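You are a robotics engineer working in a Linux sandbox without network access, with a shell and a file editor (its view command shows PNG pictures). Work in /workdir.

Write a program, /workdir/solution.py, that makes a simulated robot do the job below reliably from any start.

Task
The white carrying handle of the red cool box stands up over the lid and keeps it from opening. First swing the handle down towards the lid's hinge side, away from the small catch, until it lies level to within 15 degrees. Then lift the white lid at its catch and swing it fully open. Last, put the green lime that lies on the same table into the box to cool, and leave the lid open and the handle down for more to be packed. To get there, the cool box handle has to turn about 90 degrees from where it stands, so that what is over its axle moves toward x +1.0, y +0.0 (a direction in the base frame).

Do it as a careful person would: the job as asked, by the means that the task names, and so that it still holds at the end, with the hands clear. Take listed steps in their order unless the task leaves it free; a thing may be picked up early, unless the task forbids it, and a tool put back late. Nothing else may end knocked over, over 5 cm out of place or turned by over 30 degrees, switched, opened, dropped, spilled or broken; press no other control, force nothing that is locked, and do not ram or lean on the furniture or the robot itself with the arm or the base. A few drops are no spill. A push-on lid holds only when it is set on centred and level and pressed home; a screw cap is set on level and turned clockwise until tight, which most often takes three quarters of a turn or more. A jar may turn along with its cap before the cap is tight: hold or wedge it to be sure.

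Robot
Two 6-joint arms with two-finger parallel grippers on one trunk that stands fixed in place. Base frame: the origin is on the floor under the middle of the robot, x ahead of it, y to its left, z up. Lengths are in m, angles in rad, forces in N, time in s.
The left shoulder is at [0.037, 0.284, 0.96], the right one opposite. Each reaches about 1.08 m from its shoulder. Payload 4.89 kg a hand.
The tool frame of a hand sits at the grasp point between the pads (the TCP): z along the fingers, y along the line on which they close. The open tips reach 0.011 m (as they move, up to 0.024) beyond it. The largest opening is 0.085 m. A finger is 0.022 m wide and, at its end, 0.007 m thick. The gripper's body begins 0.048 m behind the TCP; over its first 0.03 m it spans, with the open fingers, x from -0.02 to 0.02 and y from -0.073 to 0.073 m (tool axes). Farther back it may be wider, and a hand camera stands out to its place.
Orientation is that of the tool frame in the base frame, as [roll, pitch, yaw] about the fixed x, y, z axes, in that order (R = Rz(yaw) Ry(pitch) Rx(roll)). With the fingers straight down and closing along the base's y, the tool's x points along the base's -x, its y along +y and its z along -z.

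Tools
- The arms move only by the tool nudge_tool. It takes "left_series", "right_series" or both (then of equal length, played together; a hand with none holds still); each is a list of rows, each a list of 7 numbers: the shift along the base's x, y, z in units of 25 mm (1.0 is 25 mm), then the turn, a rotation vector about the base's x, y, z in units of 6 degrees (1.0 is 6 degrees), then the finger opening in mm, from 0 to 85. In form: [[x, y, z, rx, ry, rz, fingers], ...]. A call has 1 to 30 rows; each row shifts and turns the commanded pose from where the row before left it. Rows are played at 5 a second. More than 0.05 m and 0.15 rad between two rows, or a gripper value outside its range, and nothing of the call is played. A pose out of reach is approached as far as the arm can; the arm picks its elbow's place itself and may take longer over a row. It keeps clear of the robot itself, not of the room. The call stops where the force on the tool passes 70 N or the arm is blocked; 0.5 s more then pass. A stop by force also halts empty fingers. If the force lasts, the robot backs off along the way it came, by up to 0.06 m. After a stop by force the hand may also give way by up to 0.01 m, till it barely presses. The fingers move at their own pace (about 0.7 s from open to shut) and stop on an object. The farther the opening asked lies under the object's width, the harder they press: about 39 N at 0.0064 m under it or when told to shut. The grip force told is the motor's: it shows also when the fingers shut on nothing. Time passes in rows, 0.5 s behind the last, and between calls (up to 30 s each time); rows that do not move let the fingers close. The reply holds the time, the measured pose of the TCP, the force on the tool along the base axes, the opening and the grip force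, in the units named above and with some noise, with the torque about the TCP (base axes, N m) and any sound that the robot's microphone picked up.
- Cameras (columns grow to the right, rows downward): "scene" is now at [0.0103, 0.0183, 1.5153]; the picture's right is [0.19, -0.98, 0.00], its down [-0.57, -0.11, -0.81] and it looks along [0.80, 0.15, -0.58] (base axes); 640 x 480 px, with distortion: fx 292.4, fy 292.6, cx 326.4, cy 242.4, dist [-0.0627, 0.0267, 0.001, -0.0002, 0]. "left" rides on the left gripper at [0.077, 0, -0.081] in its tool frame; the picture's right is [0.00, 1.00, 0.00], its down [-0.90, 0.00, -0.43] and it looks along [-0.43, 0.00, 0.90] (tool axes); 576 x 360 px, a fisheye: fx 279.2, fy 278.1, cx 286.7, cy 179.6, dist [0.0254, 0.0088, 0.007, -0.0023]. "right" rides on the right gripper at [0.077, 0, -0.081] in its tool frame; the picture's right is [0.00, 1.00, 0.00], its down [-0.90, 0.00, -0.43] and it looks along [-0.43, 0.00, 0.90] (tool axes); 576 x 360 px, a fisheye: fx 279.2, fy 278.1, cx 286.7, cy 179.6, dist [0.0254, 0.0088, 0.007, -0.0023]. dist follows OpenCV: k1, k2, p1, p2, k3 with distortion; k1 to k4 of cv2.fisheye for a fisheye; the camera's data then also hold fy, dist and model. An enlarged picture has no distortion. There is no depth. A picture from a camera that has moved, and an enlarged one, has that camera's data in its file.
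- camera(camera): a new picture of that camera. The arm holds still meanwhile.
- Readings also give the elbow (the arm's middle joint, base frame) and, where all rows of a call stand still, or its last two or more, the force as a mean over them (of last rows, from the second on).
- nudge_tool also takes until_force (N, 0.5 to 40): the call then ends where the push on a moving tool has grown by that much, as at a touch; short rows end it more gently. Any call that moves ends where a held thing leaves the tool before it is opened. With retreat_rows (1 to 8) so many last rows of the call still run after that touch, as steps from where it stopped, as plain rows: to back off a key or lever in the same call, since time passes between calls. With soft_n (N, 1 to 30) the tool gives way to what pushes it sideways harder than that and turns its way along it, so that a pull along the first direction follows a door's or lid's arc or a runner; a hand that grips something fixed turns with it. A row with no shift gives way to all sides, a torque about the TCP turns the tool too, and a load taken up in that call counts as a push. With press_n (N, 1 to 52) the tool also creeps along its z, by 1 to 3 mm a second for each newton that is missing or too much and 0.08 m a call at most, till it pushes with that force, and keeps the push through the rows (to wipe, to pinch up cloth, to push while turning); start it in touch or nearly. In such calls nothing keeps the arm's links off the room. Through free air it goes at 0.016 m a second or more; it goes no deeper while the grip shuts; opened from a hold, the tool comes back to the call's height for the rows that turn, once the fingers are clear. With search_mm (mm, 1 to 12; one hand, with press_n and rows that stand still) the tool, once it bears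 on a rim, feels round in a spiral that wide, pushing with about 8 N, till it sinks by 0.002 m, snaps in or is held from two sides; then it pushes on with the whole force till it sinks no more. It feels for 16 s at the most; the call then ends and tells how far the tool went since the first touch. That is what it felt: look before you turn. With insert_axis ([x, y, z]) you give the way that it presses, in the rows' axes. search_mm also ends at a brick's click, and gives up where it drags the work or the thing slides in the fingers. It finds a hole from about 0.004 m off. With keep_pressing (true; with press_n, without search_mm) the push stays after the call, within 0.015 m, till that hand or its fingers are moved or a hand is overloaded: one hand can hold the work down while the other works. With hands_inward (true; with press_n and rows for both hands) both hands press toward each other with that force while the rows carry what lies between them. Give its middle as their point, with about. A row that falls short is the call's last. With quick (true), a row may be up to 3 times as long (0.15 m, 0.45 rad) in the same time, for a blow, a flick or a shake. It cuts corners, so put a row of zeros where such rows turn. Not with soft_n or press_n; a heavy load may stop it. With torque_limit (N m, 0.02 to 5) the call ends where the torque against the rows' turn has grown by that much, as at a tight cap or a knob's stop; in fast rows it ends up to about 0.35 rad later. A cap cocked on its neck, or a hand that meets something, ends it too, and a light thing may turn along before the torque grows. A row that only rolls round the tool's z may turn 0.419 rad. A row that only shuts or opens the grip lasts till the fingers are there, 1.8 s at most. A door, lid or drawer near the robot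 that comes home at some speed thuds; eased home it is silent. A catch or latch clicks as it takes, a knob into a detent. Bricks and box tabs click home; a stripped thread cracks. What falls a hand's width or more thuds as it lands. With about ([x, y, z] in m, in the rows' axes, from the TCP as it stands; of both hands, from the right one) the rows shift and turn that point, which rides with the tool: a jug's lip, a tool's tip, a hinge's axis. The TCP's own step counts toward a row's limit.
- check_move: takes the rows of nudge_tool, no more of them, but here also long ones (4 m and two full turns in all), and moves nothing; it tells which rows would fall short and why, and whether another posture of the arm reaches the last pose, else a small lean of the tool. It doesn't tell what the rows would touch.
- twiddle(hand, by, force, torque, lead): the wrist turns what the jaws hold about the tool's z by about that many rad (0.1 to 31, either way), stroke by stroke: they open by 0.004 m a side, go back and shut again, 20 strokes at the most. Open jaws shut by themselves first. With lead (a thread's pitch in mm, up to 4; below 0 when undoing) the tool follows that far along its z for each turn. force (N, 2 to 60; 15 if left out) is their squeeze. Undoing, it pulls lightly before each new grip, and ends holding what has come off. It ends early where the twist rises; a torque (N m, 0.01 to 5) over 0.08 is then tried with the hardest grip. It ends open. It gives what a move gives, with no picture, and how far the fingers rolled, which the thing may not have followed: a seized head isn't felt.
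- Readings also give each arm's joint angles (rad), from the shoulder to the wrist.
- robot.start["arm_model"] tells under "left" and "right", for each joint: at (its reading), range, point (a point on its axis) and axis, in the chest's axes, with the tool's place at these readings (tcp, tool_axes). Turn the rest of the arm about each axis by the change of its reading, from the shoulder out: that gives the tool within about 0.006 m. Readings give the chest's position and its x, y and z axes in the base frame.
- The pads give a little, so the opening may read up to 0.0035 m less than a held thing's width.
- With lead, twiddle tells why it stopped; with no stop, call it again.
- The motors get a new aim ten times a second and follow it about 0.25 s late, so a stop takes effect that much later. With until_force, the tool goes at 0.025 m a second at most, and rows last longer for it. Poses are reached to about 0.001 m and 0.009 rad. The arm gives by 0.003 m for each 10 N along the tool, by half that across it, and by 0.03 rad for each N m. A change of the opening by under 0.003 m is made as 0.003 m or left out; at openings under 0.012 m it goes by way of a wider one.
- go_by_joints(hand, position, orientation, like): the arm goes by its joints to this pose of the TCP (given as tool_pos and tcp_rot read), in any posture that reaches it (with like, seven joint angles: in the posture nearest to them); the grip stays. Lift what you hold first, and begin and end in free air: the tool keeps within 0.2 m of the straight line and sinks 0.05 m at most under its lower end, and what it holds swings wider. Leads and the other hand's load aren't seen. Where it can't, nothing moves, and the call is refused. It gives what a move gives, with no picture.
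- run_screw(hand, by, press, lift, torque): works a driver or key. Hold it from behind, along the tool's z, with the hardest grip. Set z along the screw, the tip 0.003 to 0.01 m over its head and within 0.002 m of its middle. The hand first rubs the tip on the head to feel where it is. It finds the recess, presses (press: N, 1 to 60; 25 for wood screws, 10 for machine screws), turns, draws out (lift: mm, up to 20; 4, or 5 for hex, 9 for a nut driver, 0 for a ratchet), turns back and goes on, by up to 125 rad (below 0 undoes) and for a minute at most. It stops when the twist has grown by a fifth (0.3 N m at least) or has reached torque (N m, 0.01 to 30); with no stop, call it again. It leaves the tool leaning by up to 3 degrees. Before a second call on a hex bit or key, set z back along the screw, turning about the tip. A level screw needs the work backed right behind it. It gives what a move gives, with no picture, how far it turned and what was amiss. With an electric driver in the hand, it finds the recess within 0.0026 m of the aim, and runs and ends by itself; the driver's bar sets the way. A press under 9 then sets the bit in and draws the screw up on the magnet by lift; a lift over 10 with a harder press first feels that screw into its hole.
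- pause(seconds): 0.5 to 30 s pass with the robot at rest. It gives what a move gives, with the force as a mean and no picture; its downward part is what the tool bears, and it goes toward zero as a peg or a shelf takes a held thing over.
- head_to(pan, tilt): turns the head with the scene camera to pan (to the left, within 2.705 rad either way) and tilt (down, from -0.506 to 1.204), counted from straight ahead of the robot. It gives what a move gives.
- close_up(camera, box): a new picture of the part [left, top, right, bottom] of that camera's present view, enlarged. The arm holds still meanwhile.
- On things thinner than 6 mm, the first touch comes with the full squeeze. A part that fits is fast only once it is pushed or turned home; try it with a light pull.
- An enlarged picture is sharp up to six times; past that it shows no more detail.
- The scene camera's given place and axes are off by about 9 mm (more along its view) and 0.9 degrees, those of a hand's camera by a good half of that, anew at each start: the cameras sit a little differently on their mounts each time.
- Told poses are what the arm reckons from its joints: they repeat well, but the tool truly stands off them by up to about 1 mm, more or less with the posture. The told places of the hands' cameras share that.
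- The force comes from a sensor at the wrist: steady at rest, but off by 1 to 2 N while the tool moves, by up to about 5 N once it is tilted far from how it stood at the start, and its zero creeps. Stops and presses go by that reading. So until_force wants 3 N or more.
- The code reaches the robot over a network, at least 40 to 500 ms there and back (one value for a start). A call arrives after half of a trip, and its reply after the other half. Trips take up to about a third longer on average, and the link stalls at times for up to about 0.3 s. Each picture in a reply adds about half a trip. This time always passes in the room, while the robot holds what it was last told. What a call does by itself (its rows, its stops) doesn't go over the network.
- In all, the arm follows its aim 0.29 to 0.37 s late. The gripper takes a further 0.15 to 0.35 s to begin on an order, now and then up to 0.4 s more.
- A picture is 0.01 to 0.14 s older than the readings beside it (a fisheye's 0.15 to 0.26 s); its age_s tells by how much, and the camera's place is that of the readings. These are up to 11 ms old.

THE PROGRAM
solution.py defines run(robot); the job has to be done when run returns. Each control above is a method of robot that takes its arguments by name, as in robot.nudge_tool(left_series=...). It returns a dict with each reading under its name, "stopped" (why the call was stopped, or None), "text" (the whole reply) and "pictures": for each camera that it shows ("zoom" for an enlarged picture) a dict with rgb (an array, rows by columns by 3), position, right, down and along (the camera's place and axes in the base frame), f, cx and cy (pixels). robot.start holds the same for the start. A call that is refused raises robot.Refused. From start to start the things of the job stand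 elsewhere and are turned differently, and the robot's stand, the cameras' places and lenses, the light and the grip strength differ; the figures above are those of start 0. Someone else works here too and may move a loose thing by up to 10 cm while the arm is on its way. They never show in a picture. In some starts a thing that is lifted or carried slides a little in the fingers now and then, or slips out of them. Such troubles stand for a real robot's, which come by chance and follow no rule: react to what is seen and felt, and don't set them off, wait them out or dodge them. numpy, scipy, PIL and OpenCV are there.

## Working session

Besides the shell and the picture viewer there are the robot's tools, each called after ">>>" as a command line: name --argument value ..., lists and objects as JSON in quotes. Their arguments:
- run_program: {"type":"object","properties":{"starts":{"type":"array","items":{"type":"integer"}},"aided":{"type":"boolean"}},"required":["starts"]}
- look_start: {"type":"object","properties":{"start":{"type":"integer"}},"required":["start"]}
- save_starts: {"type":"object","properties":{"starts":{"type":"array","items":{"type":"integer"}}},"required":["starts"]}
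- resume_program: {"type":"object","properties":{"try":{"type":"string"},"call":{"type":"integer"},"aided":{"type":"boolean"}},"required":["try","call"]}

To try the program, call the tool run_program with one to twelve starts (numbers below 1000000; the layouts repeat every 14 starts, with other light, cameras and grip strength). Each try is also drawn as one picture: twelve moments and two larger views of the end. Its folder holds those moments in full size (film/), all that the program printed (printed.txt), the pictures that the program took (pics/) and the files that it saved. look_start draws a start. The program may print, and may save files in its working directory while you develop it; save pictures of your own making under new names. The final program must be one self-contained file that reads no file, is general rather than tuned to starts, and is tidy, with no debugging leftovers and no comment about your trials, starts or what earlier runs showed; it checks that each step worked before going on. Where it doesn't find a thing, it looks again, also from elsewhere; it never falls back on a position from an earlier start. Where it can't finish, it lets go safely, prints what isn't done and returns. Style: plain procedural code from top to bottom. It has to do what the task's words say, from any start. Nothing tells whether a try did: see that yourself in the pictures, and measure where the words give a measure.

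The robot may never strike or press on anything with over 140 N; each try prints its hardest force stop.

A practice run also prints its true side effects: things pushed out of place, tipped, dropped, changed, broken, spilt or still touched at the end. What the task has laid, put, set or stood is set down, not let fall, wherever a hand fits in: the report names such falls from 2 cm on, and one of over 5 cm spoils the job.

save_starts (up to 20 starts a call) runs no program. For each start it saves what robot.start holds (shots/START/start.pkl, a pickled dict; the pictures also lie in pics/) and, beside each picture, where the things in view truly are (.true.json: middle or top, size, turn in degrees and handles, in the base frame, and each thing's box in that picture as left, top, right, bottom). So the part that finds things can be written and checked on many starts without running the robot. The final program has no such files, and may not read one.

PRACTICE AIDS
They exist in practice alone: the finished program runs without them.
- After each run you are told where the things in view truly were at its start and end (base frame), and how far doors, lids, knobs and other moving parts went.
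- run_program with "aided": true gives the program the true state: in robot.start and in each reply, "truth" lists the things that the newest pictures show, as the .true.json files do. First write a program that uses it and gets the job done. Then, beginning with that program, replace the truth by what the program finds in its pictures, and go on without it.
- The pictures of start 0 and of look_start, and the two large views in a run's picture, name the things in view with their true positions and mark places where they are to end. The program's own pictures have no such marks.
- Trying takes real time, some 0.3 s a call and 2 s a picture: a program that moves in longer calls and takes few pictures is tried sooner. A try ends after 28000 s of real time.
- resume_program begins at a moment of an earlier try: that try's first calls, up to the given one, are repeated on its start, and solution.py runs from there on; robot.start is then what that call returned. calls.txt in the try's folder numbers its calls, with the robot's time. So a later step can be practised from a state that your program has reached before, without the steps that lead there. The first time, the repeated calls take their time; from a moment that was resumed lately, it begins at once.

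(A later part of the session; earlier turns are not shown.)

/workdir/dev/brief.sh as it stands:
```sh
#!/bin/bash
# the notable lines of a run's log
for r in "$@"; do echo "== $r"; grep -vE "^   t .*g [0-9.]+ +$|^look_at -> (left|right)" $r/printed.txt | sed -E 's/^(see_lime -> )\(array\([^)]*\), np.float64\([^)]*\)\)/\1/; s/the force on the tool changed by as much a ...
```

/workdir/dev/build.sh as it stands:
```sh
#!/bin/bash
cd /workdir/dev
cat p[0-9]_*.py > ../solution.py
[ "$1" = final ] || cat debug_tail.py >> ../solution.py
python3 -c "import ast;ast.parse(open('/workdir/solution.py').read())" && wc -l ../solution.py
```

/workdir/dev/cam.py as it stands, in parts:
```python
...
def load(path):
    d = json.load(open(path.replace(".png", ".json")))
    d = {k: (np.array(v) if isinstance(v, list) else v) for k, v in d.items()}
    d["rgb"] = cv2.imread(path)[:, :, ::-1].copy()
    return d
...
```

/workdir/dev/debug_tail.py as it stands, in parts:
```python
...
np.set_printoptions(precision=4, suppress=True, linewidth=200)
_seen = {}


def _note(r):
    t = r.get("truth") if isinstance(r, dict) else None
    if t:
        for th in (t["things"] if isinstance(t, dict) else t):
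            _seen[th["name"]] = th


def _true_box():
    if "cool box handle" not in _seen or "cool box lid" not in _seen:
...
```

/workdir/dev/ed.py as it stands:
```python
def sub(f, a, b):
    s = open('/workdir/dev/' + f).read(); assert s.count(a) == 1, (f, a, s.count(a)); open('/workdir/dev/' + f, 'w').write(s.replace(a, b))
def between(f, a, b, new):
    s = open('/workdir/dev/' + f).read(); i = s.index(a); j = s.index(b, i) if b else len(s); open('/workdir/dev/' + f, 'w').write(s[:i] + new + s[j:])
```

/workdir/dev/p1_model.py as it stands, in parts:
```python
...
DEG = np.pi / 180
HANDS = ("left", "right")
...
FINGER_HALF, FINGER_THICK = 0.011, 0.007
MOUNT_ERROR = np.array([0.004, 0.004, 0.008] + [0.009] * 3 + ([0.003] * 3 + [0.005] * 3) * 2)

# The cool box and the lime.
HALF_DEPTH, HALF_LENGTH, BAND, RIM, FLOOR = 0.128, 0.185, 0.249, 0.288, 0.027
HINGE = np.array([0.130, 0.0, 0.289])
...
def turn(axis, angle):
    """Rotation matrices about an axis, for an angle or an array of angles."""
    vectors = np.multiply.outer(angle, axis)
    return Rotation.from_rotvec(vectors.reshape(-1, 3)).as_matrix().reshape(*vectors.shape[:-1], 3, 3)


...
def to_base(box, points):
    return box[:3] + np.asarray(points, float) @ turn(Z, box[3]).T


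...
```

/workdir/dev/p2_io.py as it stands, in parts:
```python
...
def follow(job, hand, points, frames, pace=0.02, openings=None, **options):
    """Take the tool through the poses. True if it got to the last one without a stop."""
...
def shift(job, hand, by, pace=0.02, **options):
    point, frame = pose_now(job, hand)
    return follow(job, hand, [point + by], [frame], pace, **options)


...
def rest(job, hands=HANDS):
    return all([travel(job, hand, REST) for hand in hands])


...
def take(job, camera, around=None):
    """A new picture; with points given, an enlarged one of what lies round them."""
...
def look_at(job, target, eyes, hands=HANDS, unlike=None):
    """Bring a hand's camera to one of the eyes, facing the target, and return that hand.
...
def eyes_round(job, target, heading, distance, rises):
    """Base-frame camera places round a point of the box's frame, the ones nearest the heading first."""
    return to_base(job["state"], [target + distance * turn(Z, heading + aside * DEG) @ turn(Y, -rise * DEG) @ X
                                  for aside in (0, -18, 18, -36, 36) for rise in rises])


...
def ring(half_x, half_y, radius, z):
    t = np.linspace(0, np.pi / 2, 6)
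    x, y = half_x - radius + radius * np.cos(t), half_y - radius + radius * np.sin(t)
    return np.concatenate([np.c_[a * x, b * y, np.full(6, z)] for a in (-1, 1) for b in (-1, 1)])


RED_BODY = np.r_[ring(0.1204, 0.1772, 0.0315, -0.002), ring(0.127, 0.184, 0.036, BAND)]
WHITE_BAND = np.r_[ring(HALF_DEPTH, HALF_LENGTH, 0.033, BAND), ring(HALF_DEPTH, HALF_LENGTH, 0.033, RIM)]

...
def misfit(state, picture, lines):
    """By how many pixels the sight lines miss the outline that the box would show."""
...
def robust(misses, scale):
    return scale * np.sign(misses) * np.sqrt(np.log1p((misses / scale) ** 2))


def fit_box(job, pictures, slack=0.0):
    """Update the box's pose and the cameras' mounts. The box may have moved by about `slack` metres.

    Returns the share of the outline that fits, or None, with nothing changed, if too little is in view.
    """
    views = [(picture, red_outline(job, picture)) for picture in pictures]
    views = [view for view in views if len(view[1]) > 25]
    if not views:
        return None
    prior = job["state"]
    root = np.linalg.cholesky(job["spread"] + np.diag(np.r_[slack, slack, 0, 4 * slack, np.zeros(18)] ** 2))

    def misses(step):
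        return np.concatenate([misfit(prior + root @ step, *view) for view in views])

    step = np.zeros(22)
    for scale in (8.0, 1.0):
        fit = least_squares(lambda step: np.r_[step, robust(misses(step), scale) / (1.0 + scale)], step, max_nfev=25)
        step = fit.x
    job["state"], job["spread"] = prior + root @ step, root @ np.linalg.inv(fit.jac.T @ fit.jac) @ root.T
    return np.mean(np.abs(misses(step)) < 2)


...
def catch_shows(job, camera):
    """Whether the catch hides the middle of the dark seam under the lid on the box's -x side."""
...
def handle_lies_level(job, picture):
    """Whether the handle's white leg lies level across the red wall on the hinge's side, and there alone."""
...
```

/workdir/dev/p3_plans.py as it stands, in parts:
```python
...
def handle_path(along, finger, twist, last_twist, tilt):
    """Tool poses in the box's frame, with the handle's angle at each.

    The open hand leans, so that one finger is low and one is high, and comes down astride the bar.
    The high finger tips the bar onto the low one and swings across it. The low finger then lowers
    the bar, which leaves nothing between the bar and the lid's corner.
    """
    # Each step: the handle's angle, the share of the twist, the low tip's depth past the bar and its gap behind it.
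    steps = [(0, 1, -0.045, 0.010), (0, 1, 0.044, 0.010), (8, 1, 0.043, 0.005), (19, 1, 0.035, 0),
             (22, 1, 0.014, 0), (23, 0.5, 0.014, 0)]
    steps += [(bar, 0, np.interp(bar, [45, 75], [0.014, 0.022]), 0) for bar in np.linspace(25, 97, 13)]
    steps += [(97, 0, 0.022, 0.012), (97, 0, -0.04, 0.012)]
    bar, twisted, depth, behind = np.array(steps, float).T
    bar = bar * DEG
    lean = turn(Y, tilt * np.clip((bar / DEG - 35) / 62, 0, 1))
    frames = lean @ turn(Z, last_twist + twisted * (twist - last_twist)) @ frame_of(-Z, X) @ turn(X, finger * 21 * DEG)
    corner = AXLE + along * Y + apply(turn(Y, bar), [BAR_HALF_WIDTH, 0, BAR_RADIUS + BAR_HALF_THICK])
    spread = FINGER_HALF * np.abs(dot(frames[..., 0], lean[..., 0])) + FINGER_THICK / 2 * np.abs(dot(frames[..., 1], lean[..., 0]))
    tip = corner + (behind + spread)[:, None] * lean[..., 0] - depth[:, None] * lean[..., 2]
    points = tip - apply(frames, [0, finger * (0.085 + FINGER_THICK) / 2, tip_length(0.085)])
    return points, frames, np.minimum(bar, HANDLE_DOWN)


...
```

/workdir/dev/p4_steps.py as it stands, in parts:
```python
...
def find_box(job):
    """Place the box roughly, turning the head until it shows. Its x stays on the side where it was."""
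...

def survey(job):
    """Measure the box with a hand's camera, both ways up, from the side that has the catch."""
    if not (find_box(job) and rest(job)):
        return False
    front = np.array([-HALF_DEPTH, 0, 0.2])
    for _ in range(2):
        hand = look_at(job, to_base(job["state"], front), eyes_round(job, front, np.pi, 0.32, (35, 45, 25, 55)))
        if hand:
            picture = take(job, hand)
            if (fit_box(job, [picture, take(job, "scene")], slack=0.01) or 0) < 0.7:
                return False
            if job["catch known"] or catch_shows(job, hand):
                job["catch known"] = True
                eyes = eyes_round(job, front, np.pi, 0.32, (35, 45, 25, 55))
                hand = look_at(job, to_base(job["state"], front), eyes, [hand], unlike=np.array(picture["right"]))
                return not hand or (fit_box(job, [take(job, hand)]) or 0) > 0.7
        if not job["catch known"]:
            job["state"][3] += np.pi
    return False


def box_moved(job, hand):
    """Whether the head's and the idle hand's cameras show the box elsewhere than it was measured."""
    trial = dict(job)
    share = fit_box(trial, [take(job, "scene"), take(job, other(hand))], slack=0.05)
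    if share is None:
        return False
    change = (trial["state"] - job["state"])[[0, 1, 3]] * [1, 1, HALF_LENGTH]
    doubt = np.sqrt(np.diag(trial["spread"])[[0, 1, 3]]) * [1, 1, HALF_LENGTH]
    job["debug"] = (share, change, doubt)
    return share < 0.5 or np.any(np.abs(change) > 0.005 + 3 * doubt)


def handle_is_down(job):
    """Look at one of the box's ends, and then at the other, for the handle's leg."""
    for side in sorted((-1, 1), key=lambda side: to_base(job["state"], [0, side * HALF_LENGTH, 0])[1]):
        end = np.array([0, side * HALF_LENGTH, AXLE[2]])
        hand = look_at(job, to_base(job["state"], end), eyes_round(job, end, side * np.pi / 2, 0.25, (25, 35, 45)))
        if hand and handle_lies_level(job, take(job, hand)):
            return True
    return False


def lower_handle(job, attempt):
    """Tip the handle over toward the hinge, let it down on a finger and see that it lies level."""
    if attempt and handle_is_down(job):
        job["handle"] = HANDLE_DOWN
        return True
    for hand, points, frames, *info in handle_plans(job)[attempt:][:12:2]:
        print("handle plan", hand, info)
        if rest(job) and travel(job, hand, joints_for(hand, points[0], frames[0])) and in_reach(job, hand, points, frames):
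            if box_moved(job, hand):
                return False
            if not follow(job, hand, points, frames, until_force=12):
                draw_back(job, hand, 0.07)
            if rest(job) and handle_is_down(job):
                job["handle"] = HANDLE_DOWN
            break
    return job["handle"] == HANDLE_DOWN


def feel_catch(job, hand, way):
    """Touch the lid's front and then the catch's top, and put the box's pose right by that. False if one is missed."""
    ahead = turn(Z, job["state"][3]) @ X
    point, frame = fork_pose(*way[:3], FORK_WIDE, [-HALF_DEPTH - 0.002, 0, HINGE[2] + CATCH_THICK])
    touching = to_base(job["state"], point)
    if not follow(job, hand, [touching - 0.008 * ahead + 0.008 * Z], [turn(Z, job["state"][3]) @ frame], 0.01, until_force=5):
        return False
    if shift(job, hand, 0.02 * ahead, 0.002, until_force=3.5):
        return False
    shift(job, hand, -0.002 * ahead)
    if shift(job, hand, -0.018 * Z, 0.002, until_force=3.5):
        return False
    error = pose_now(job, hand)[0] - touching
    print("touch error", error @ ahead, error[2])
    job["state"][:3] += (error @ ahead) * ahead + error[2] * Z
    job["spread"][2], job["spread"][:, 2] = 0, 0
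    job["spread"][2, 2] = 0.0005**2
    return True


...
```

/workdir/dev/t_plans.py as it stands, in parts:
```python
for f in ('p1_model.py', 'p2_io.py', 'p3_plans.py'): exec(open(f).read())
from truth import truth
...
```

View /tmp/m.png

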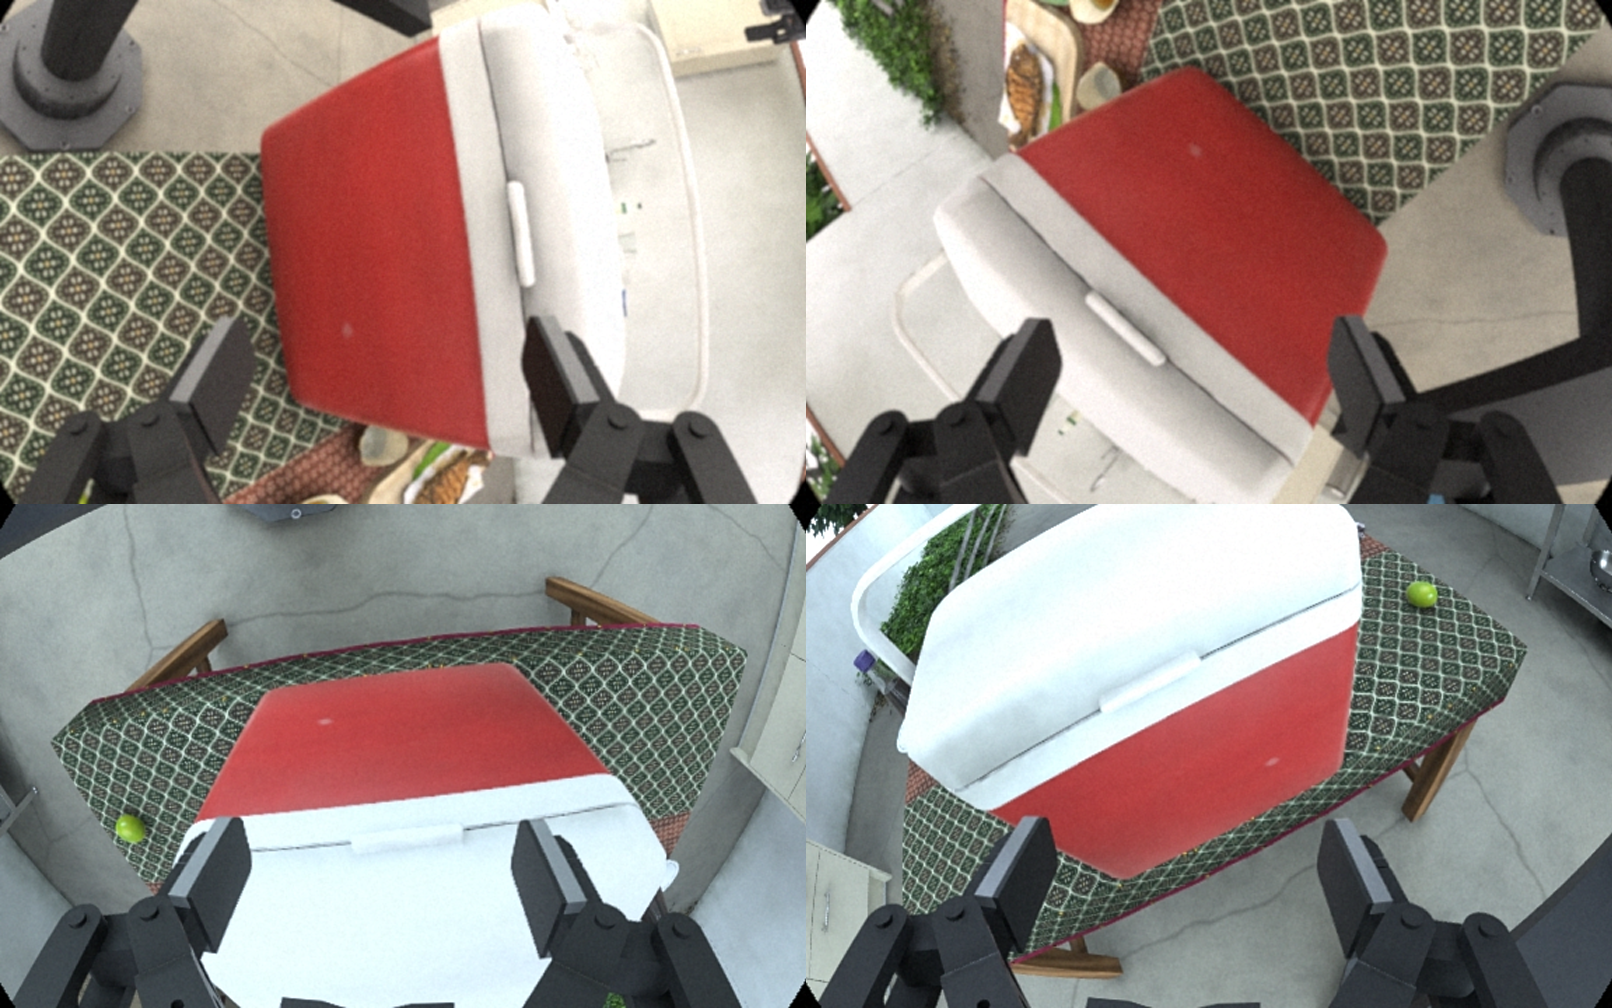

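```bash
cd /workdir/dev; cat > t_shape2.py <<'EOF'
for f in ('p1_model.py', 'p2_io.py'): exec(open(f).read())
import pickle, glob, sys
from scipy.sparse import lil_matrix
np.set_printoptions(precision=4, suppress=True, linewidth=200)
runs = [pickle.load(open(f, 'rb')) for p in sys.argv[1:] for f in sorted(glob.glob(f'../runs/{p}_start*/views.pkl'))]
runs = [([v for v in views[1:] if len(v[1]) > 25], box) for views, box, _, _ in runs]
s0 = np.array([0.1204, 0.1772, 0.0315, -0.002, 0.127, 0.184, 0.036, 0.249, 0.128, 0.185, 0.033])
def setshape(s):
    global RED_BODY, WHITE_BAND
    RED_BODY = np.r_[ring(*s[:4]), ring(*s[4:8])]
    WHITE_BAND = np.r_[ring(*s[8:11], s[7]), ring(*s[8:11], RIM)]
free = [0, 1, 2, 3, 4, 5, 6, 7, 8, 9, 10]
def one(k, m):
    views, box = runs[k]
    st = np.r_[box + m[:4] * [0.0005, 0.0005, 0, 0.003], m[4:]]
    return np.r_[np.concatenate([robust(misfit(st, *v), 1.0) / 2 for v in views]), m]
def res(x):
    s = s0.copy(); s[free] = x[:len(free)]; setshape(s)
    return np.concatenate([one(k, x[len(free) + 22 * k:][:22]) for k in range(len(runs))] + [(s - s0) / 0.004])
setshape(s0)
M = [least_squares(lambda m: one(k, m), np.zeros(22)).x for k in range(len(runs))]
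x0 = np.r_[s0[free], np.concatenate(M)]
sizes = [len(one(k, M[k])) for k in range(len(runs))]
S = lil_matrix((sum(sizes) + 11, len(x0))); S[:, :len(free)] = 1; o = 0
for k, n in enumerate(sizes):
    S[o:o + n, len(free) + 22 * k:len(free) + 22 * k + 22] = 1; o += n
print('before', np.sum(res(x0) ** 2))
r = least_squares(res, x0, jac_sparsity=S, x_scale=np.r_[np.full(len(free), 0.002), np.ones(22 * len(runs))], max_nfev=40, tr_options=dict(atol=1e-10, btol=1e-10))
print('after', 2 * r.cost, r.x[:len(free)])
M = r.x[len(free):].reshape(-1, 22)[:, 4:] * MOUNT_ERROR
print('mean', M.mean(0) * 1000); print('sd', M.std(0) * 1000)
EOF
time python3 t_shape2.py 016
```

```text
before 824.8090169787872
after 496.286157322594 [0.1212 0.1776 0.0344 0.0035 0.1279 0.1837 0.0364 0.2543 0.1294 0.1862 0.0354]
mean [ 0.2061 -0.4641 -0.024   0.6547  0.362   2.143   1.7545  0.4713  0.5744 -1.6576  3.2574 -0.1794  0.5502  0.3882  0.4607 -1.8694  0.5364  0.4727]
sd [1.9837 2.7692 6.3606 7.8013 5.0749 8.5586 2.832  2.2733 4.2375 5.0726 5.5038 2.8884 2.5586 1.7813 1.3983 3.1443 4.5513 3.9298]
real	0m16.000s
user	0m23.268s
sys	0m0.092s
```

```bash
cd /workdir/dev; python3 - <<'EOF'
from ed import *
sub('p2_io.py', '''RED_BODY = np.r_[ring(0.1204, 0.1772, 0.0315, -0.002), ring(0.127, 0.184, 0.036, BAND)]
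WHITE_BAND = np.r_[ring(HALF_DEPTH, HALF_LENGTH, 0.033, BAND), ring(HALF_DEPTH, HALF_LENGTH, 0.033, RIM)]''',
'''RED_BODY = np.r_[ring(0.1212, 0.1776, 0.034, 0.0035), ring(0.128, 0.1837, 0.036, BAND)]
WHITE_BAND = np.r_[ring(0.1294, 0.1862, 0.035, BAND), ring(0.1294, 0.1862, 0.035, RIM)]''')
sub('p1_model.py', '0.128, 0.185, 0.249, 0.288, 0.027', '0.128, 0.185, 0.254, 0.288, 0.027')
EOF
cat > t_replay.py <<'EOF'
for f in ('p1_model.py', 'p2_io.py'): exec(open(f).read())
import pickle, glob, sys
np.set_printoptions(precision=1, suppress=True, linewidth=200)
red_outline = lambda job, view: view["lines"]
E = []
for f in [f for p in sys.argv[1:] for f in sorted(glob.glob(f'../runs/{p}_start*/views.pkl'))]:
    views, box, state, _ = pickle.load(open(f, 'rb'))
    V = [dict(p, lines=l) for p, l in views]
    job = {"state": np.r_[state[:4], np.zeros(18)], "spread": np.diag(np.r_[0.05, 0.05, 0.05, 0.2, np.ones(18)] ** 2)}
    out = []
    for group, slack in [(V[1:4], 0), (V[4:6], 0.01)] + [([v], 0) for v in V[6:]]:
        fit_box(job, group, slack)
        e = job["state"][:4] - box
        out.append(np.r_[e[:3] @ turn(Z, box[3]) * 1000])
    E.append(out[-1])
    print(f[8:20], *out[2:], np.sqrt(np.diag(job["spread"]))[:3] * 1000, round(e[3] / DEG, 2))
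print(np.mean(E, 0), np.std(E, 0))
EOF
python3 t_replay.py 016
```

```text
016_start0/v [ 1.8 -0.2 -1.2] [1.5 0.5 2.1] -0.05
016_start1/v [ 2.1 -0.6 -2.3] [1.4 0.5 2.1] 0.01
016_start10/ [-2.8 -0.4  2.5] [1.4 0.6 2.1] -0.02
016_start11/ [-1.7 -0.7  2.2] [1.1 0.9 1.8] 0.0
016_start2/v [-2.8  0.8  3.8] [1.3 0.6 1.9] -0.16
016_start3/v [ 0.5 -1.1 -0.7] [1.2 0.7 2. ] 0.07
016_start4/v [ 0.6 -0.1 -0.5] [0.4 1.1 0.8] 0.44
016_start5/v [ 0.6 -0.6 -0.3] [1.4 0.5 2.2] -0.05
016_start6/v [ 1.7 -0.2 -2.6] [1.4 0.5 1.9] 0.17
016_start7/v [-1.2  0.7  0.7] [1.5 0.5 2.1] 0.0
016_start8/v [ 0.9 -0.3  0.1] [1.4 0.5 1.9] -0.03
016_start9/v [-4.3 -1.4  7.9] [1.5 0.5 2.1] -0.0
[-0.4 -0.3  0.8] [2.  0.6 2.8]
```

```bash
cd /workdir/dev; python3 - <<'EOF'
from ed import *
sub('p1_model.py', '([0.003] * 3 + [0.005] * 3) * 2)', '([0.003, 0.003, 0.0045] + [0.005] * 3) * 2)')
between('p4_steps.py', 'def survey(job):', 'def box_moved', '''def view_side(job, heading, distance, hands=HANDS, unlike=None):
    """A hand camera's picture of the box's side that faces this heading in its frame, or None."""
    wall = turn(Z, heading) @ X * [HALF_DEPTH, HALF_LENGTH, 0] + 0.21 * Z
    hand = look_at(job, to_base(job["state"], wall), eyes_round(job, wall, heading, distance, (35, 45, 25, 55)), hands, unlike)
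    return hand and take(job, hand)


def view_ends(job, hands=HANDS):
    """Pictures of the box's ends, one at a time, the robot's right one first."""
    for heading in sorted((-np.pi / 2, np.pi / 2), key=lambda heading: np.sin(heading + job["state"][3])):
        picture = view_side(job, heading, 0.27, hands)
        if picture:
            yield picture


def survey(job):
    """Measure the box from the catch's side with one camera both ways up, then from an end, to cancel its mount's error."""
    if not (find_box(job) and rest(job)):
        return False
    for _ in range(2):
        front = view_side(job, np.pi, 0.32)
        if front and (fit_box(job, [front, take(job, "scene")], slack=0.01) or 0) < 0.7:
            return False
        job["catch known"] = job["catch known"] or bool(front and catch_shows(job, front["camera"]))
        if job["catch known"]:
            break
        job["state"][3] += np.pi
    if not (front and job["catch known"]):
        return False
    hands = [front["camera"]]
    for picture in (view_side(job, np.pi, 0.32, hands, unlike=np.array(front["right"])), next(view_ends(job, hands), None)):
        if picture and (fit_box(job, [picture]) or 0) < 0.7:
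            return False
    return True


''')
between('p4_steps.py', 'def handle_is_down(job):', 'def lower_handle', '''def handle_is_down(job):
    return any(handle_lies_level(job, picture) for picture in view_ends(job))


''')
sub('debug_tail.py', '_seen = {}\n', '''_seen = {}
_print = print


def print(*a):
    with open("log.txt", "a") as f:
        _print(*a, file=f)
    if str(a[0]).startswith(("Done", "Not done", "Refused")):
        _print(*a)

''')
sub('brief.sh', 'printed.txt', 'log.txt')
EOF
grep -n "red_outline(job, picture)" p2_io.py
```

```text
192:def red_outline(job, picture):
248:    views = [(picture, red_outline(job, picture)) for picture in pictures]
268:    lines = red_outline(job, picture)[::2]
```

```bash
cd /workdir/dev; python3 - <<'EOF'
from ed import *
between('p4_steps.py', '    hands = [front["camera"]]', 'def box_moved', '''    flipped = view_side(job, np.pi, 0.32, [front["camera"]], unlike=np.array(front["right"]))
    if flipped and fit_box(job, [flipped]) < 0.7:
        return False
    end = next(view_ends(job, [front["camera"]]), None)
    return not end or fit_box(job, [end]) > 0.6


''')
sub('p4_steps.py', 'if front and (fit_box(job, [front, take(job, "scene")], slack=0.01) or 0) < 0.7:', 'if front and fit_box(job, [front, take(job, "scene")], slack=0.01) < 0.7:')
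sub('p2_io.py', '''    Returns the share of the outline that fits, or None, with nothing changed, if too little is in view.''', '''    Returns the share of the outline that fits; zero, with nothing changed, if too little is in view.''')
sub('p2_io.py', '''    if not views:
        return None''', '''    if not views:
        return 0.0''')
sub('p4_steps.py', '''    if share is None:
        return False
''', '''    if not share:
        return False
''')
sub('p3_plans.py', 'steps += [(bar, 0, np.interp(bar, [45, 75], [0.014, 0.022]), 0) for bar in np.linspace(25, 97, 13)]',
 'steps += [(bar, 0, np.interp(bar, [45, 75], [0.014, 0.022]), np.interp(bar, [60, 85], [0, 0.004])) for bar in np.linspace(25, 97, 13)]')
sub('p4_steps.py', 'if not follow(job, hand, points, frames, until_force=12):', 'if not follow(job, hand, points, frames, until_force=8):')
sub('p4_steps.py', 'touching - 0.008 * ahead + 0.008 * Z]', 'touching - 0.008 * ahead + 0.009 * Z]')
sub('p4_steps.py', 'if shift(job, hand, 0.02 * ahead, 0.002, until_force=3.5):', 'if shift(job, hand, 0.024 * ahead, 0.002, until_force=3.5):')
sub('p4_steps.py', 'if shift(job, hand, -0.018 * Z, 0.002, until_force=3.5):', 'if shift(job, hand, -0.022 * Z, 0.002, until_force=3.5):')
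EOF
./build.sh
```

```text
1065 ../solution.py
```

>>> run_program --starts '[1,2,3,5,6,7,8,9,10,12,13,18]' --aided true

```text
start 1: the program ran to its end; ended at 229 s after 102 calls; force stops 0; side effects: none; picture: runs/017_start1/film.png
truly, at the start (base frame, m): cool box handle middle [0.556, 0.21, 1.124], turned to 0.0 degrees (shut -96.0, open 96.0); cool box lid middle [0.555, 0.207, 1.075], turned to -0.0 degrees (shut 0.0, open 105.0); lime middle [0.761, -0.291, 0.773], turned -129.0 degrees; cool box middle [0.556, 0.207, 0.894], turned -79.0 degrees
truly, at the end (base frame, m): cool box handle middle [0.689, 0.235, 0.974], turned to -96.0 degrees (shut -96.0, open 96.0); cool box lid middle [0.751, 0.245, 1.157], turned to 105.0 degrees (shut 0.0, open 105.0); lime middle [0.496, 0.213, 0.799], turned 0.0 degrees; cool box middle [0.556, 0.207, 0.894], turned -79.0 degrees
truly, parts that move: cool box handle turns from -96 (shut) to 96 (open) degrees: 0 at the start, -96 to 0 on the way, -96 at the end; cool box lid turns from 0 (shut) to 105 (open) degrees: -0 at the start, -0 to 105 on the way, 105 at the end
Done.

start 2: the program ran to its end; ended at 208 s after 99 calls; force stops 0; side effects: none; picture: runs/017_start2/film.png
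truly, at the start (base frame, m): cool box handle middle [0.664, 0.173, 1.124], turned to 0.0 degrees (shut -96.0, open 96.0); cool box lid middle [0.664, 0.171, 1.075], turned to -0.0 degrees (shut 0.0, open 105.0); lime middle [0.564, -0.3, 0.773], turned 84.0 degrees; cool box middle [0.665, 0.171, 0.894], turned -71.0 degrees
truly, at the end (base frame, m): cool box handle middle [0.793, 0.219, 0.974], turned to -96.0 degrees (shut -96.0, open 96.0); cool box lid middle [0.853, 0.237, 1.157], turned to 105.0 degrees (shut 0.0, open 105.0); lime middle [0.642, 0.149, 0.799], turned 90.0 degrees; cool box middle [0.666, 0.171, 0.894], turned -71.0 degrees
truly, parts that move: cool box handle turns from -96 (shut) to 96 (open) degrees: 0 at the start, -96 to 0 on the way, -96 at the end; cool box lid turns from 0 (shut) to 105 (open) degrees: -0 at the start, -0 to 105 on the way, 105 at the end
Done.

start 3: the program ran to its end; ended at 232 s after 100 calls; force stops 0; side effects: none; picture: runs/017_start3/film.png
truly, at the start (base frame, m): cool box handle middle [0.532, 0.145, 1.124], turned to 0.0 degrees (shut -96.0, open 96.0); cool box lid middle [0.53, 0.143, 1.075], turned to -0.0 degrees (shut 0.0, open 105.0); lime middle [0.637, -0.129, 0.773], turned 64.0 degrees; cool box middle [0.531, 0.143, 0.894], turned -105.0 degrees
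truly, at the end (base frame, m): cool box handle middle [0.663, 0.111, 0.974], turned to -96.0 degrees (shut -96.0, open 96.0); cool box lid middle [0.723, 0.092, 1.157], turned to 105.0 degrees (shut 0.0, open 105.0); lime middle [0.504, 0.134, 0.799], turned 151.0 degrees; cool box middle [0.532, 0.143, 0.894], turned -105.0 degrees
truly, parts that move: cool box handle turns from -96 (shut) to 96 (open) degrees: 0 at the start, -96 to 0 on the way, -96 at the end; cool box lid turns from 0 (shut) to 105 (open) degrees: -0 at the start, -0 to 105 on the way, 105 at the end
Done.

start 5: the program ran to its end; ended at 211 s after 99 calls; force stops 0; side effects: none; picture: runs/017_start5/film.png
truly, at the start (base frame, m): cool box handle middle [0.619, 0.235, 1.124], turned to 0.0 degrees (shut -96.0, open 96.0); cool box lid middle [0.618, 0.232, 1.075], turned to -0.0 degrees (shut 0.0, open 105.0); lime middle [0.566, -0.144, 0.773], turned 38.0 degrees; cool box middle [0.619, 0.232, 0.894], turned -89.0 degrees
truly, at the end (base frame, m): cool box handle middle [0.755, 0.236, 0.974], turned to -96.0 degrees (shut -96.0, open 96.0); cool box lid middle [0.817, 0.234, 1.157], turned to 105.0 degrees (shut 0.0, open 105.0); lime middle [0.592, 0.163, 0.799], turned 126.0 degrees; cool box middle [0.619, 0.232, 0.894], turned -89.0 degrees
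truly, parts that move: cool box handle turns from -96 (shut) to 96 (open) degrees: 0 at the start, -96 to 0 on the way, -96 at the end; cool box lid turns from 0 (shut) to 105 (open) degrees: -0 at the start, -0 to 105 on the way, 105 at the end
Done.

start 6: the program ran to its end; ended at 216 s after 95 calls; force stops 0; side effects: none; picture: runs/017_start6/film.png
truly, at the start (base frame, m): cool box handle middle [0.622, 0.195, 1.124], turned to 0.0 degrees (shut -96.0, open 96.0); cool box lid middle [0.622, 0.193, 1.075], turned to -0.0 degrees (shut 0.0, open 105.0); lime middle [0.569, -0.195, 0.773], turned 131.0 degrees; cool box middle [0.623, 0.193, 0.894], turned -75.0 degrees
truly, at the end (base frame, m): cool box handle middle [0.755, 0.232, 0.974], turned to -96.0 degrees (shut -96.0, open 96.0); cool box lid middle [0.817, 0.246, 1.157], turned to 105.0 degrees (shut 0.0, open 105.0); lime middle [0.6, 0.164, 0.799], turned -11.0 degrees; cool box middle [0.625, 0.193, 0.894], turned -75.0 degrees
truly, parts that move: cool box handle turns from -96 (shut) to 96 (open) degrees: 0 at the start, -96 to 0 on the way, -96 at the end; cool box lid turns from 0 (shut) to 105 (open) degrees: -0 at the start, -0 to 105 on the way, 105 at the end
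Done.

start 7: the program ran to its end; ended at 240 s after 102 calls; force stops 0; side effects: none; picture: runs/017_start7/film.png
truly, at the start (base frame, m): cool box handle middle [0.55, 0.011, 1.124], turned to 0.0 degrees (shut -96.0, open 96.0); cool box lid middle [0.549, 0.008, 1.075], turned to -0.0 degrees (shut 0.0, open 105.0); lime middle [0.548, -0.289, 0.773], turned -177.0 degrees; cool box middle [0.55, 0.008, 0.894], turned -91.0 degrees
truly, at the end (base frame, m): cool box handle middle [0.686, 0.009, 0.974], turned to -96.0 degrees (shut -96.0, open 96.0); cool box lid middle [0.749, 0.005, 1.157], turned to 105.0 degrees (shut 0.0, open 105.0); lime middle [0.519, 0.036, 0.799], turned -64.0 degrees; cool box middle [0.55, 0.008, 0.894], turned -91.0 degrees
truly, parts that move: cool box handle turns from -96 (shut) to 96 (open) degrees: 0 at the start, -96 to 0 on the way, -96 at the end; cool box lid turns from 0 (shut) to 105 (open) degrees: -0 at the start, -0 to 105 on the way, 105 at the end
Done.

start 8: the program ran to its end; ended at 237 s after 101 calls; force stops 0; side effects: none; picture: runs/017_start8/film.png
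truly, at the start (base frame, m): cool box handle middle [0.64, 0.236, 1.124], turned to 0.0 degrees (shut -96.0, open 96.0); cool box lid middle [0.64, 0.234, 1.075], turned to -0.0 degrees (shut 0.0, open 105.0); lime middle [0.555, -0.325, 0.773], turned 59.0 degrees; cool box middle [0.641, 0.234, 0.894], turned -71.0 degrees
truly, at the end (base frame, m): cool box handle middle [0.769, 0.281, 0.974], turned to -96.0 degrees (shut -96.0, open 96.0); cool box lid middle [0.829, 0.3, 1.157], turned to 105.0 degrees (shut 0.0, open 105.0); lime middle [0.633, 0.186, 0.799], turned 130.0 degrees; cool box middle [0.642, 0.234, 0.894], turned -71.0 degrees
truly, parts that move: cool box handle turns from -96 (shut) to 96 (open) degrees: 0 at the start, -96 to 0 on the way, -96 at the end; cool box lid turns from 0 (shut) to 105 (open) degrees: -0 at the start, -0 to 105 on the way, 105 at the end
Done.

start 9: the program ran to its end; ended at 202 s after 101 calls; force stops 0; side effects: none; picture: runs/017_start9/film.png
truly, at the start (base frame, m): cool box handle middle [0.586, 0.218, 1.124], turned to 0.0 degrees (shut -96.0, open 96.0); cool box lid middle [0.585, 0.215, 1.075], turned to -0.0 degrees (shut 0.0, open 105.0); lime middle [0.476, -0.198, 0.773], turned 68.0 degrees; cool box middle [0.586, 0.215, 0.894], turned -92.0 degrees
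truly, at the end (base frame, m): cool box handle middle [0.722, 0.213, 0.974], turned to -96.0 degrees (shut -96.0, open 96.0); cool box lid middle [0.784, 0.209, 1.157], turned to 105.0 degrees (shut 0.0, open 105.0); lime middle [0.551, 0.154, 0.799], turned 103.0 degrees; cool box middle [0.586, 0.215, 0.894], turned -92.0 degrees
truly, parts that move: cool box handle turns from -96 (shut) to 96 (open) degrees: 0 at the start, -96 to 0 on the way, -96 at the end; cool box lid turns from 0 (shut) to 105 (open) degrees: -0 at the start, -0 to 105 on the way, 105 at the end
Done.

start 10: the program ran to its end; ended at 241 s after 98 calls; force stops 0; side effects: none; picture: runs/017_start10/film.png
truly, at the start (base frame, m): cool box handle middle [0.577, 0.27, 1.124], turned to 0.0 degrees (shut -96.0, open 96.0); cool box lid middle [0.577, 0.268, 1.075], turned to -0.0 degrees (shut 0.0, open 105.0); lime middle [0.478, -0.17, 0.773], turned 136.0 degrees; cool box middle [0.578, 0.268, 0.894], turned -74.0 degrees
truly, at the end (base frame, m): cool box handle middle [0.708, 0.309, 0.974], turned to -96.0 degrees (shut -96.0, open 96.0); cool box lid middle [0.768, 0.324, 1.157], turned to 105.0 degrees (shut 0.0, open 105.0); lime middle [0.559, 0.215, 0.799], turned 114.0 degrees; cool box middle [0.578, 0.268, 0.894], turned -74.0 degrees
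truly, parts that move: cool box handle turns from -96 (shut) to 96 (open) degrees: 0 at the start, -96 to 0 on the way, -96 at the end; cool box lid turns from 0 (shut) to 105 (open) degrees: -0 at the start, -0 to 105 on the way, 105 at the end
Done.

start 12: the program ran to its end; ended at 231 s after 97 calls; force stops 0; side effects: none; picture: runs/017_start12/film.png
truly, at the start (base frame, m): cool box handle middle [0.597, 0.293, 1.124], turned to 0.0 degrees (shut -96.0, open 96.0); cool box lid middle [0.597, 0.291, 1.075], turned to -0.0 degrees (shut 0.0, open 105.0); lime middle [0.73, -0.165, 0.773], turned -60.0 degrees; cool box middle [0.598, 0.291, 0.894], turned -65.0 degrees
truly, at the end (base frame, m): cool box handle middle [0.72, 0.351, 0.974], turned to -96.0 degrees (shut -96.0, open 96.0); cool box lid middle [0.778, 0.375, 1.157], turned to 105.0 degrees (shut 0.0, open 105.0); lime middle [0.589, 0.201, 0.799], turned 110.0 degrees; cool box middle [0.598, 0.291, 0.894], turned -65.0 degrees
truly, parts that move: cool box handle turns from -96 (shut) to 96 (open) degrees: 0 at the start, -96 to 0 on the way, -96 at the end; cool box lid turns from 0 (shut) to 105 (open) degrees: -0 at the start, -0 to 105 on the way, 105 at the end
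Done.

start 13: the program ran to its end; ended at 205 s after 98 calls; force stops 0; side effects: none; picture: runs/017_start13/film.png
truly, at the start (base frame, m): cool box handle middle [0.489, 0.039, 1.124], turned to 0.0 degrees (shut -96.0, open 96.0); cool box lid middle [0.487, 0.036, 1.075], turned to -0.0 degrees (shut 0.0, open 105.0); lime middle [0.391, -0.317, 0.773], turned 78.0 degrees; cool box middle [0.488, 0.036, 0.894], turned -104.0 degrees
truly, at the end (base frame, m): cool box handle middle [0.62, 0.005, 0.974], turned to -96.0 degrees (shut -96.0, open 96.0); cool box lid middle [0.68, -0.013, 1.157], turned to 105.0 degrees (shut 0.0, open 105.0); lime middle [0.456, 0.044, 0.8], turned 126.0 degrees; cool box middle [0.488, 0.036, 0.894], turned -104.0 degrees
truly, parts that move: cool box handle turns from -96 (shut) to 96 (open) degrees: 0 at the start, -96 to 0 on the way, -96 at the end; cool box lid turns from 0 (shut) to 105 (open) degrees: -0 at the start, -0 to 105 on the way, 105 at the end
Done.

start 18: the program ran to its end; ended at 248 s after 99 calls; force stops 0; side effects: none; picture: runs/017_start18/film.png
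truly, at the start (base frame, m): cool box handle middle [0.603, 0.228, 1.124], turned to 0.0 degrees (shut -96.0, open 96.0); cool box lid middle [0.606, 0.227, 1.075], turned to -0.0 degrees (shut 0.0, open 105.0); lime middle [0.753, -0.18, 0.773], turned 166.0 degrees; cool box middle [0.606, 0.228, 0.894], turned -4.0 degrees
truly, at the end (base frame, m): cool box handle middle [0.614, 0.369, 0.974], turned to -96.0 degrees (shut -96.0, open 96.0); cool box lid middle [0.621, 0.431, 1.157], turned to 105.0 degrees (shut 0.0, open 105.0); lime middle [0.604, 0.186, 0.799], turned 41.0 degrees; cool box middle [0.607, 0.234, 0.894], turned -4.0 degrees
truly, parts that move: cool box handle turns from -96 (shut) to 96 (open) degrees: 0 at the start, -96 to 0 on the way, -96 at the end; cool box lid turns from 0 (shut) to 105 (open) degrees: -0 at the start, -0 to 105 on the way, 105 at the end
Done.
```

```bash
cd /workdir; for r in runs/017_start*; do echo "== $r"; grep -E "^fit_box" $r/log.txt | sed -n 4p | cut -c1-120; grep -E "plan|touch error|release|stopped|leant|check_move|look_at -> None|\['" $r/log.txt | grep -v "until_force': 3.5" | sed -E 's/the force on the tool changed by as much as was asked.*the /FORCE /; s/np.float64//' | cut -c1-230; done
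```

```text
== runs/017_start1
fit_box -> 0.8682170542635659 err(mm, box axes) [ 0.2 -0.7  0.5] yaw -0.13 deg, sd [0.3 0.5 0.7]   (0.1s)
handle plan left [(0.05, 1, 0, 24, (0.020152683649841144))]
lid plan left [-1.   -0.26  0.14  1.22  1.85] [(0.02141241629821361)]
touch error 0.0015049982253373096 -0.0010337817276153682
release -0.0011495128656170417 [-0.05    0.0224  0.0647]
== runs/017_start10
fit_box -> 0.8615384615384616 err(mm, box axes) [-0.2 -0.3 -1.4] yaw 0.04 deg, sd [0.3 0.5 0.7]   (0.1s)
handle plan left [(0.05, 1, 0, 24, (0.02015268364984122))]
lid plan left [-1.   -0.26  0.14  1.22  1.85] [(0.02241865340936644)]
touch error 0.0015277441453653117 0.0007578226543156763
release 0.005230934094594297 [-0.0269 -0.043   0.0582]
== runs/017_start12
fit_box -> 0.8604651162790697 err(mm, box axes) [-0.1 -0.  -0.2] yaw 0.09 deg, sd [0.3 0.5 0.7]   (0.1s)
handle plan left [(0.05, 1, 0, 24, (0.01786245578467624))]
lid plan left [-1.   -0.26  0.14  1.22  1.85] [(0.015193272084107534)]
touch error 0.0017132944195997943 -0.00011200893165907999
release 0.00047431583623225304 [-0.0439 -0.0786  0.0739]
== runs/017_start13
fit_box -> 0.8525641025641025 err(mm, box axes) [-1.1 -0.  -0.1] yaw 0.12 deg, sd [0.6 0.3 0.7]   (0.1s)
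handle plan right [(-0.1, -1, 0, 32, (0.020214623914990508))]
lid plan left [-1.    0.    0.14  1.05  1.85] [(0.014737143500812372)]
touch error 0.002681068602950791 -0.0011015582215427866
release 0.001248360190044373 [-0.0294 -0.0016  0.0583]
== runs/017_start18
fit_box -> 0.8723404255319149 err(mm, box axes) [-0.5  0.6  0.3] yaw -0.18 deg, sd [0.3 0.5 0.5]   (0.1s)
look_at -> None    (0.0s)
handle plan left [(0.0, -1, 0, 32, (0.020214623914990258))]
look_at -> None    (0.0s)
lid plan right [-1.   -0.26  0.03  0.52  1.75] [(0.017337708100947813)]
touch error 0.0017514479176381646 -0.00044869088574617244
release -0.00010167146527528814 [-0.037  -0.0107  0.0752]
== runs/017_start2
fit_box -> 0.8686131386861314 err(mm, box axes) [ 0.7  0.7 -1.1] yaw -0.14 deg, sd [0.4 0.5 0.8]   (0.1s)
handle plan left [(0.05, 1, 0, 8, (0.01797683388494268))]
lid plan left [-1.   -0.26  0.03  1.05  1.85] [(0.012944398548426828)]
touch error 0.000641605964589668 0.0005795099740948384
release 0.006704540210245358 [-0.029  -0.0213  0.0598]
== runs/017_start3
fit_box -> 0.8590604026845637 err(mm, box axes) [-0.1 -0.9  0.2] yaw 0.16 deg, sd [0.4 0.3 0.5]   (0.1s)
handle plan left [(0.1, -1, 0, 16, (0.020088055087423368))]
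lid plan right [1.   0.79 0.03 1.22 1.85] [(0.02540975184557135)]
touch error 0.0011157765909998027 7.302454496871391e-06
release 0.003105947244672058 [-0.0371 -0.002   0.0635]
== runs/017_start5
fit_box -> 0.8604651162790697 err(mm, box axes) [ 0.2 -0.4  0.7] yaw -0.07 deg, sd [0.4 0.5 0.6]   (0.1s)
handle plan left [(-0.05, 1, 0, 8, (0.012252151309838907))]
lid plan left [-1.    0.    0.14  1.05  1.85] [(0.025794056905296237)]
touch error 0.0013355379713011306 -0.0016043025081229345
release 0.010480764173843249 [-0.0256 -0.0615  0.0636]
== runs/017_start6
fit_box -> 0.8527131782945736 err(mm, box axes) [-0.1 -0.3 -0.5] yaw -0.04 deg, sd [0.3 0.5 0.7]   (0.1s)
handle plan left [(0.1, 1, 0, 16, (0.020088055087423))]
lid plan left [-1.   -0.26  0.03  1.05  1.85] [(0.011003837101295877)]
touch error 0.0009962699905327773 -0.00012265789274468197
release 0.0064948014190903125 [-0.0257 -0.0261  0.0595]
== runs/017_start7
fit_box -> 0.8741258741258742 err(mm, box axes) [-1.3  0.9  1.1] yaw 0.00 deg, sd [0.5 0.5 0.5]   (0.1s)
look_at -> None    (0.0s)
handle plan left [(0.05, 1, 0, 8, (0.017976833884942957))]
lid plan left [-1.   -0.26  0.03  1.05  1.85] [(0.013798875114010789)]
touch error 0.002887701641159699 -0.0008724519807141728
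release 0.004858281439639622 [-0.0231  0.0268  0.0579]
== runs/017_start8
fit_box -> 0.8625954198473282 err(mm, box axes) [ 1.4 -0.5 -0.2] yaw -0.12 deg, sd [0.3 0.5 0.6]   (0.1s)
handle plan left [(0.1, 1, 0, 16, (0.020088055087423215))]
lid plan left [-1.   -0.26  0.03  1.05  1.85] [(0.012362935941773984)]
touch error -0.00021706032040842393 0.0006754790081144879
release 0.00682072892161123 [-0.0196 -0.051   0.06  ]
== runs/017_start9
fit_box -> 0.8636363636363636 err(mm, box axes) [ 1.5 -1.8 -0.1] yaw -0.16 deg, sd [0.4 0.5 0.6]   (0.1s)
handle plan left [(-0.05, 1, 0, 8, (0.017976833884942978))]
lid plan left [-1.    0.    0.14  1.05  1.85] [(0.009495341993888406)]
touch error 0.0003352325115038756 -6.426331954156872e-05
release 0.006287513676598855 [-0.0263 -0.0574  0.0593]
```

```bash
cd /workdir; sed -E 's/the force on the tool changed by as much as was asked.*the /FORCE /; s/np.float64//' runs/017_start18/log.txt | cut -c1-200 | sed -n 14,52p
```

```text
   t 38.4 right rows 5  pos [0.3188, 0.2255, 1.0925] F [-0.1, -0.8, -1.6] w 0.0853 g 0.1  
look_at -> right    (0.1s)
fit_box -> 0.8723404255319149 err(mm, box axes) [-0.5  0.6  0.3] yaw -0.18 deg, sd [0.3 0.5 0.5]   (0.1s)
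   t 47.3 right rows 24  pos [0.3901, -0.3812, 1.3365] F [0.2, 0.2, -0.2] w 0.0853 g 0.0  
handle plan left [(0.0, -1, 0, 32, (0.020214623914990258))]
   t 53.9 left rows 24  pos [0.6319, 0.2281, 1.2499] F [-0.1, -1.8, 0.2] w 0.0853 g 0.1  
fit_box -> 0.9702970297029703 err(mm, box axes) [-0.5  0.6  0.3] yaw -0.45 deg, sd [1.  0.9 0.5]   (0.2s)
box_moved -> False  ((0.9702970297029703), ([-0.0001,  0.    , -0.0009]), ([0.001 , 0.0009, 0.0012])) {'cool box handle': 0.0, 'cool box lid': -0.0} (0.2s)
   t 68.8 left rows 30 {'until_force': 8} pos [0.6562, 0.3747, 1.1314] F [0.8, 0.0, -0.1] w 0.0853 g 0.1  
   t 80.5 left rows 23 {'until_force': 8} pos [0.6626, 0.4661, 0.9979] F [-0.7, -3.2, -0.4] w 0.0853 g 0.1  
   t 87.1 left rows 24  pos [0.3905, 0.3817, 1.336] F [0.7, 0.3, -0.1] w 0.0853 g 0.0  
look_at -> None    (0.0s)
   t 90.8 left rows 10  pos [0.3272, 0.2672, 1.0957] F [0.0, -1.6, -0.5] w 0.0853 g 0.1  
look_at -> left    (0.1s)
handle_lies_level -> True  (([ 0.,  0.,  0.,  0.,  0.,  0.,  0.,  0.,  0.,  0., nan, nan]), ([1., 1., 1., 1., 1., 1., 1., 1., 1., 1., 1., 1.])) {'cool box handle': -96.0, 'cool box lid': -0.0} (0.0s)
   t 96.5 left rows 9  pos [0.3903, 0.3818, 1.3357] F [0.2, -0.2, -0.4] w 0.0853 g 0.0  
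lid plan right [-1.   -0.26  0.03  0.52  1.75] [(0.017337708100947813)]
   t 104.5 right rows 28  pos [0.5802, 0.0249, 1.0465] F [1.6, -1.3, -3.6] w 0.0853 g 0.1  
fit_box -> 0.758957654723127 err(mm, box axes) [0.2 0.7 0.3] yaw -0.20 deg, sd [1.  1.  0.5]   (0.2s)
box_moved -> False  ((0.758957654723127), ([-0.    ,  0.0007, -0.0001]), ([0.001 , 0.001 , 0.0013])) {'cool box handle': -96.0, 'cool box lid': -0.0} (0.2s)
   t 108.7 right rows 1  pos [0.5805, 0.0248, 1.0466] F [1.6, -1.3, -3.3] w 0.034 g 0.0  
   t 113.0 right rows 5 {'until_force': 5} pos [0.598, 0.0642, 1.0423] F [2.0, -1.2, -3.2] w 0.034 g 0.0  
   t 115.5 right rows 12 {'until_force': 3.5} pos [0.5999, 0.0756, 1.0425] F [1.5, -2.0, -3.7] w 0.034 g 0.2 stopped in row 8 (right hand): FORCE  
   t 116.8 right rows 1  pos [0.5991, 0.0741, 1.0425] F [1.5, -1.5, -3.5] w 0.034 g 0.1  
   t 119.3 right rows 12 {'until_force': 3.5} pos [0.5991, 0.0739, 1.0332] F [1.4, -1.0, -2.4] w 0.034 g 0.7 stopped in row 8 (right hand): FORCE  
touch error 0.0017514479176381646 -0.00044869088574617244
   t 133.2 right rows 30 {'until_force': 14} pos [0.612, 0.2477, 1.2747] F [0.8, -1.6, -3.8] w 0.0433 g 0.1  
   t 140.8 right rows 15 {'until_force': 14} pos [0.6238, 0.4059, 1.2834] F [1.1, 1.2, 4.4] w 0.0473 g 3.9  
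   t 142.4 right rows 3  pos [0.6097, 0.3689, 1.3002] F [0.2, -0.9, -3.2] w 0.046 g 0.0  
   t 149.9 right rows 30  pos [0.4807, -0.3444, 1.3487] F [0.2, -0.1, -0.4] w 0.046 g 0.1  
   t 151.6 right rows 3  pos [0.3909, -0.3817, 1.3364] F [0.3, -0.1, -0.3] w 0.046 g 0.0  
   t 153.4 right rows 1  pos [0.391, -0.3816, 1.3365] F [0.5, -0.1, -0.2] w 0.0853 g 0.0  
rim_shows -> True  ((24), (8), 32) {'cool box handle': -96.0, 'cool box lid': 105.0} (0.0s)
depths {'left': (0.03402670579786016), 'right': np.float64(0.0167799710183808)}
see_lime -> (array([ 0.7473, -0.1797,  0.7733]), (2.9661249570747823)) err(mm) [-5.7  0.3  0.3] heading 4 [((-2.09), ([ 0.75 , -0.18 ,  0.773]), ([0.054, 0.058]), (0.89)), ((-2.43), ([ 0.747, -0.18 , 
   t 164.6 right rows 24  pos [0.7467, -0.1794, 0.921] F [0.0, 0.1, 0.2] w 0.0853 g 0.1  
see_lime -> (array([ 0.7496, -0.1798,  0.7733]), (2.8526006830404746)) err(mm) [-3.4  0.2  0.3] heading -3 [((-2.7), ([ 0.75 , -0.18 ,  0.773]), ([0.051, 0.06 ]), (0.65)), ((-2.69), ([ 0.749, -0.18 , 
   t 170.9 right rows 4 {'until_force': 8} pos [0.7501, -0.1791, 0.8409] F [0.1, 0.0, 0.1] w 0.0853 g 0.1  
see_lime -> (array([ 0.7494, -0.1798,  0.7733]), (2.8492922846886994)) err(mm) [-3.6  0.2  0.3] heading -3 [((-2.83), ([ 0.749, -0.18 ,  0.773]), ([0.051, 0.057]), (0.55)), ((-2.72), ([ 0.749, -0.18 ,
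```

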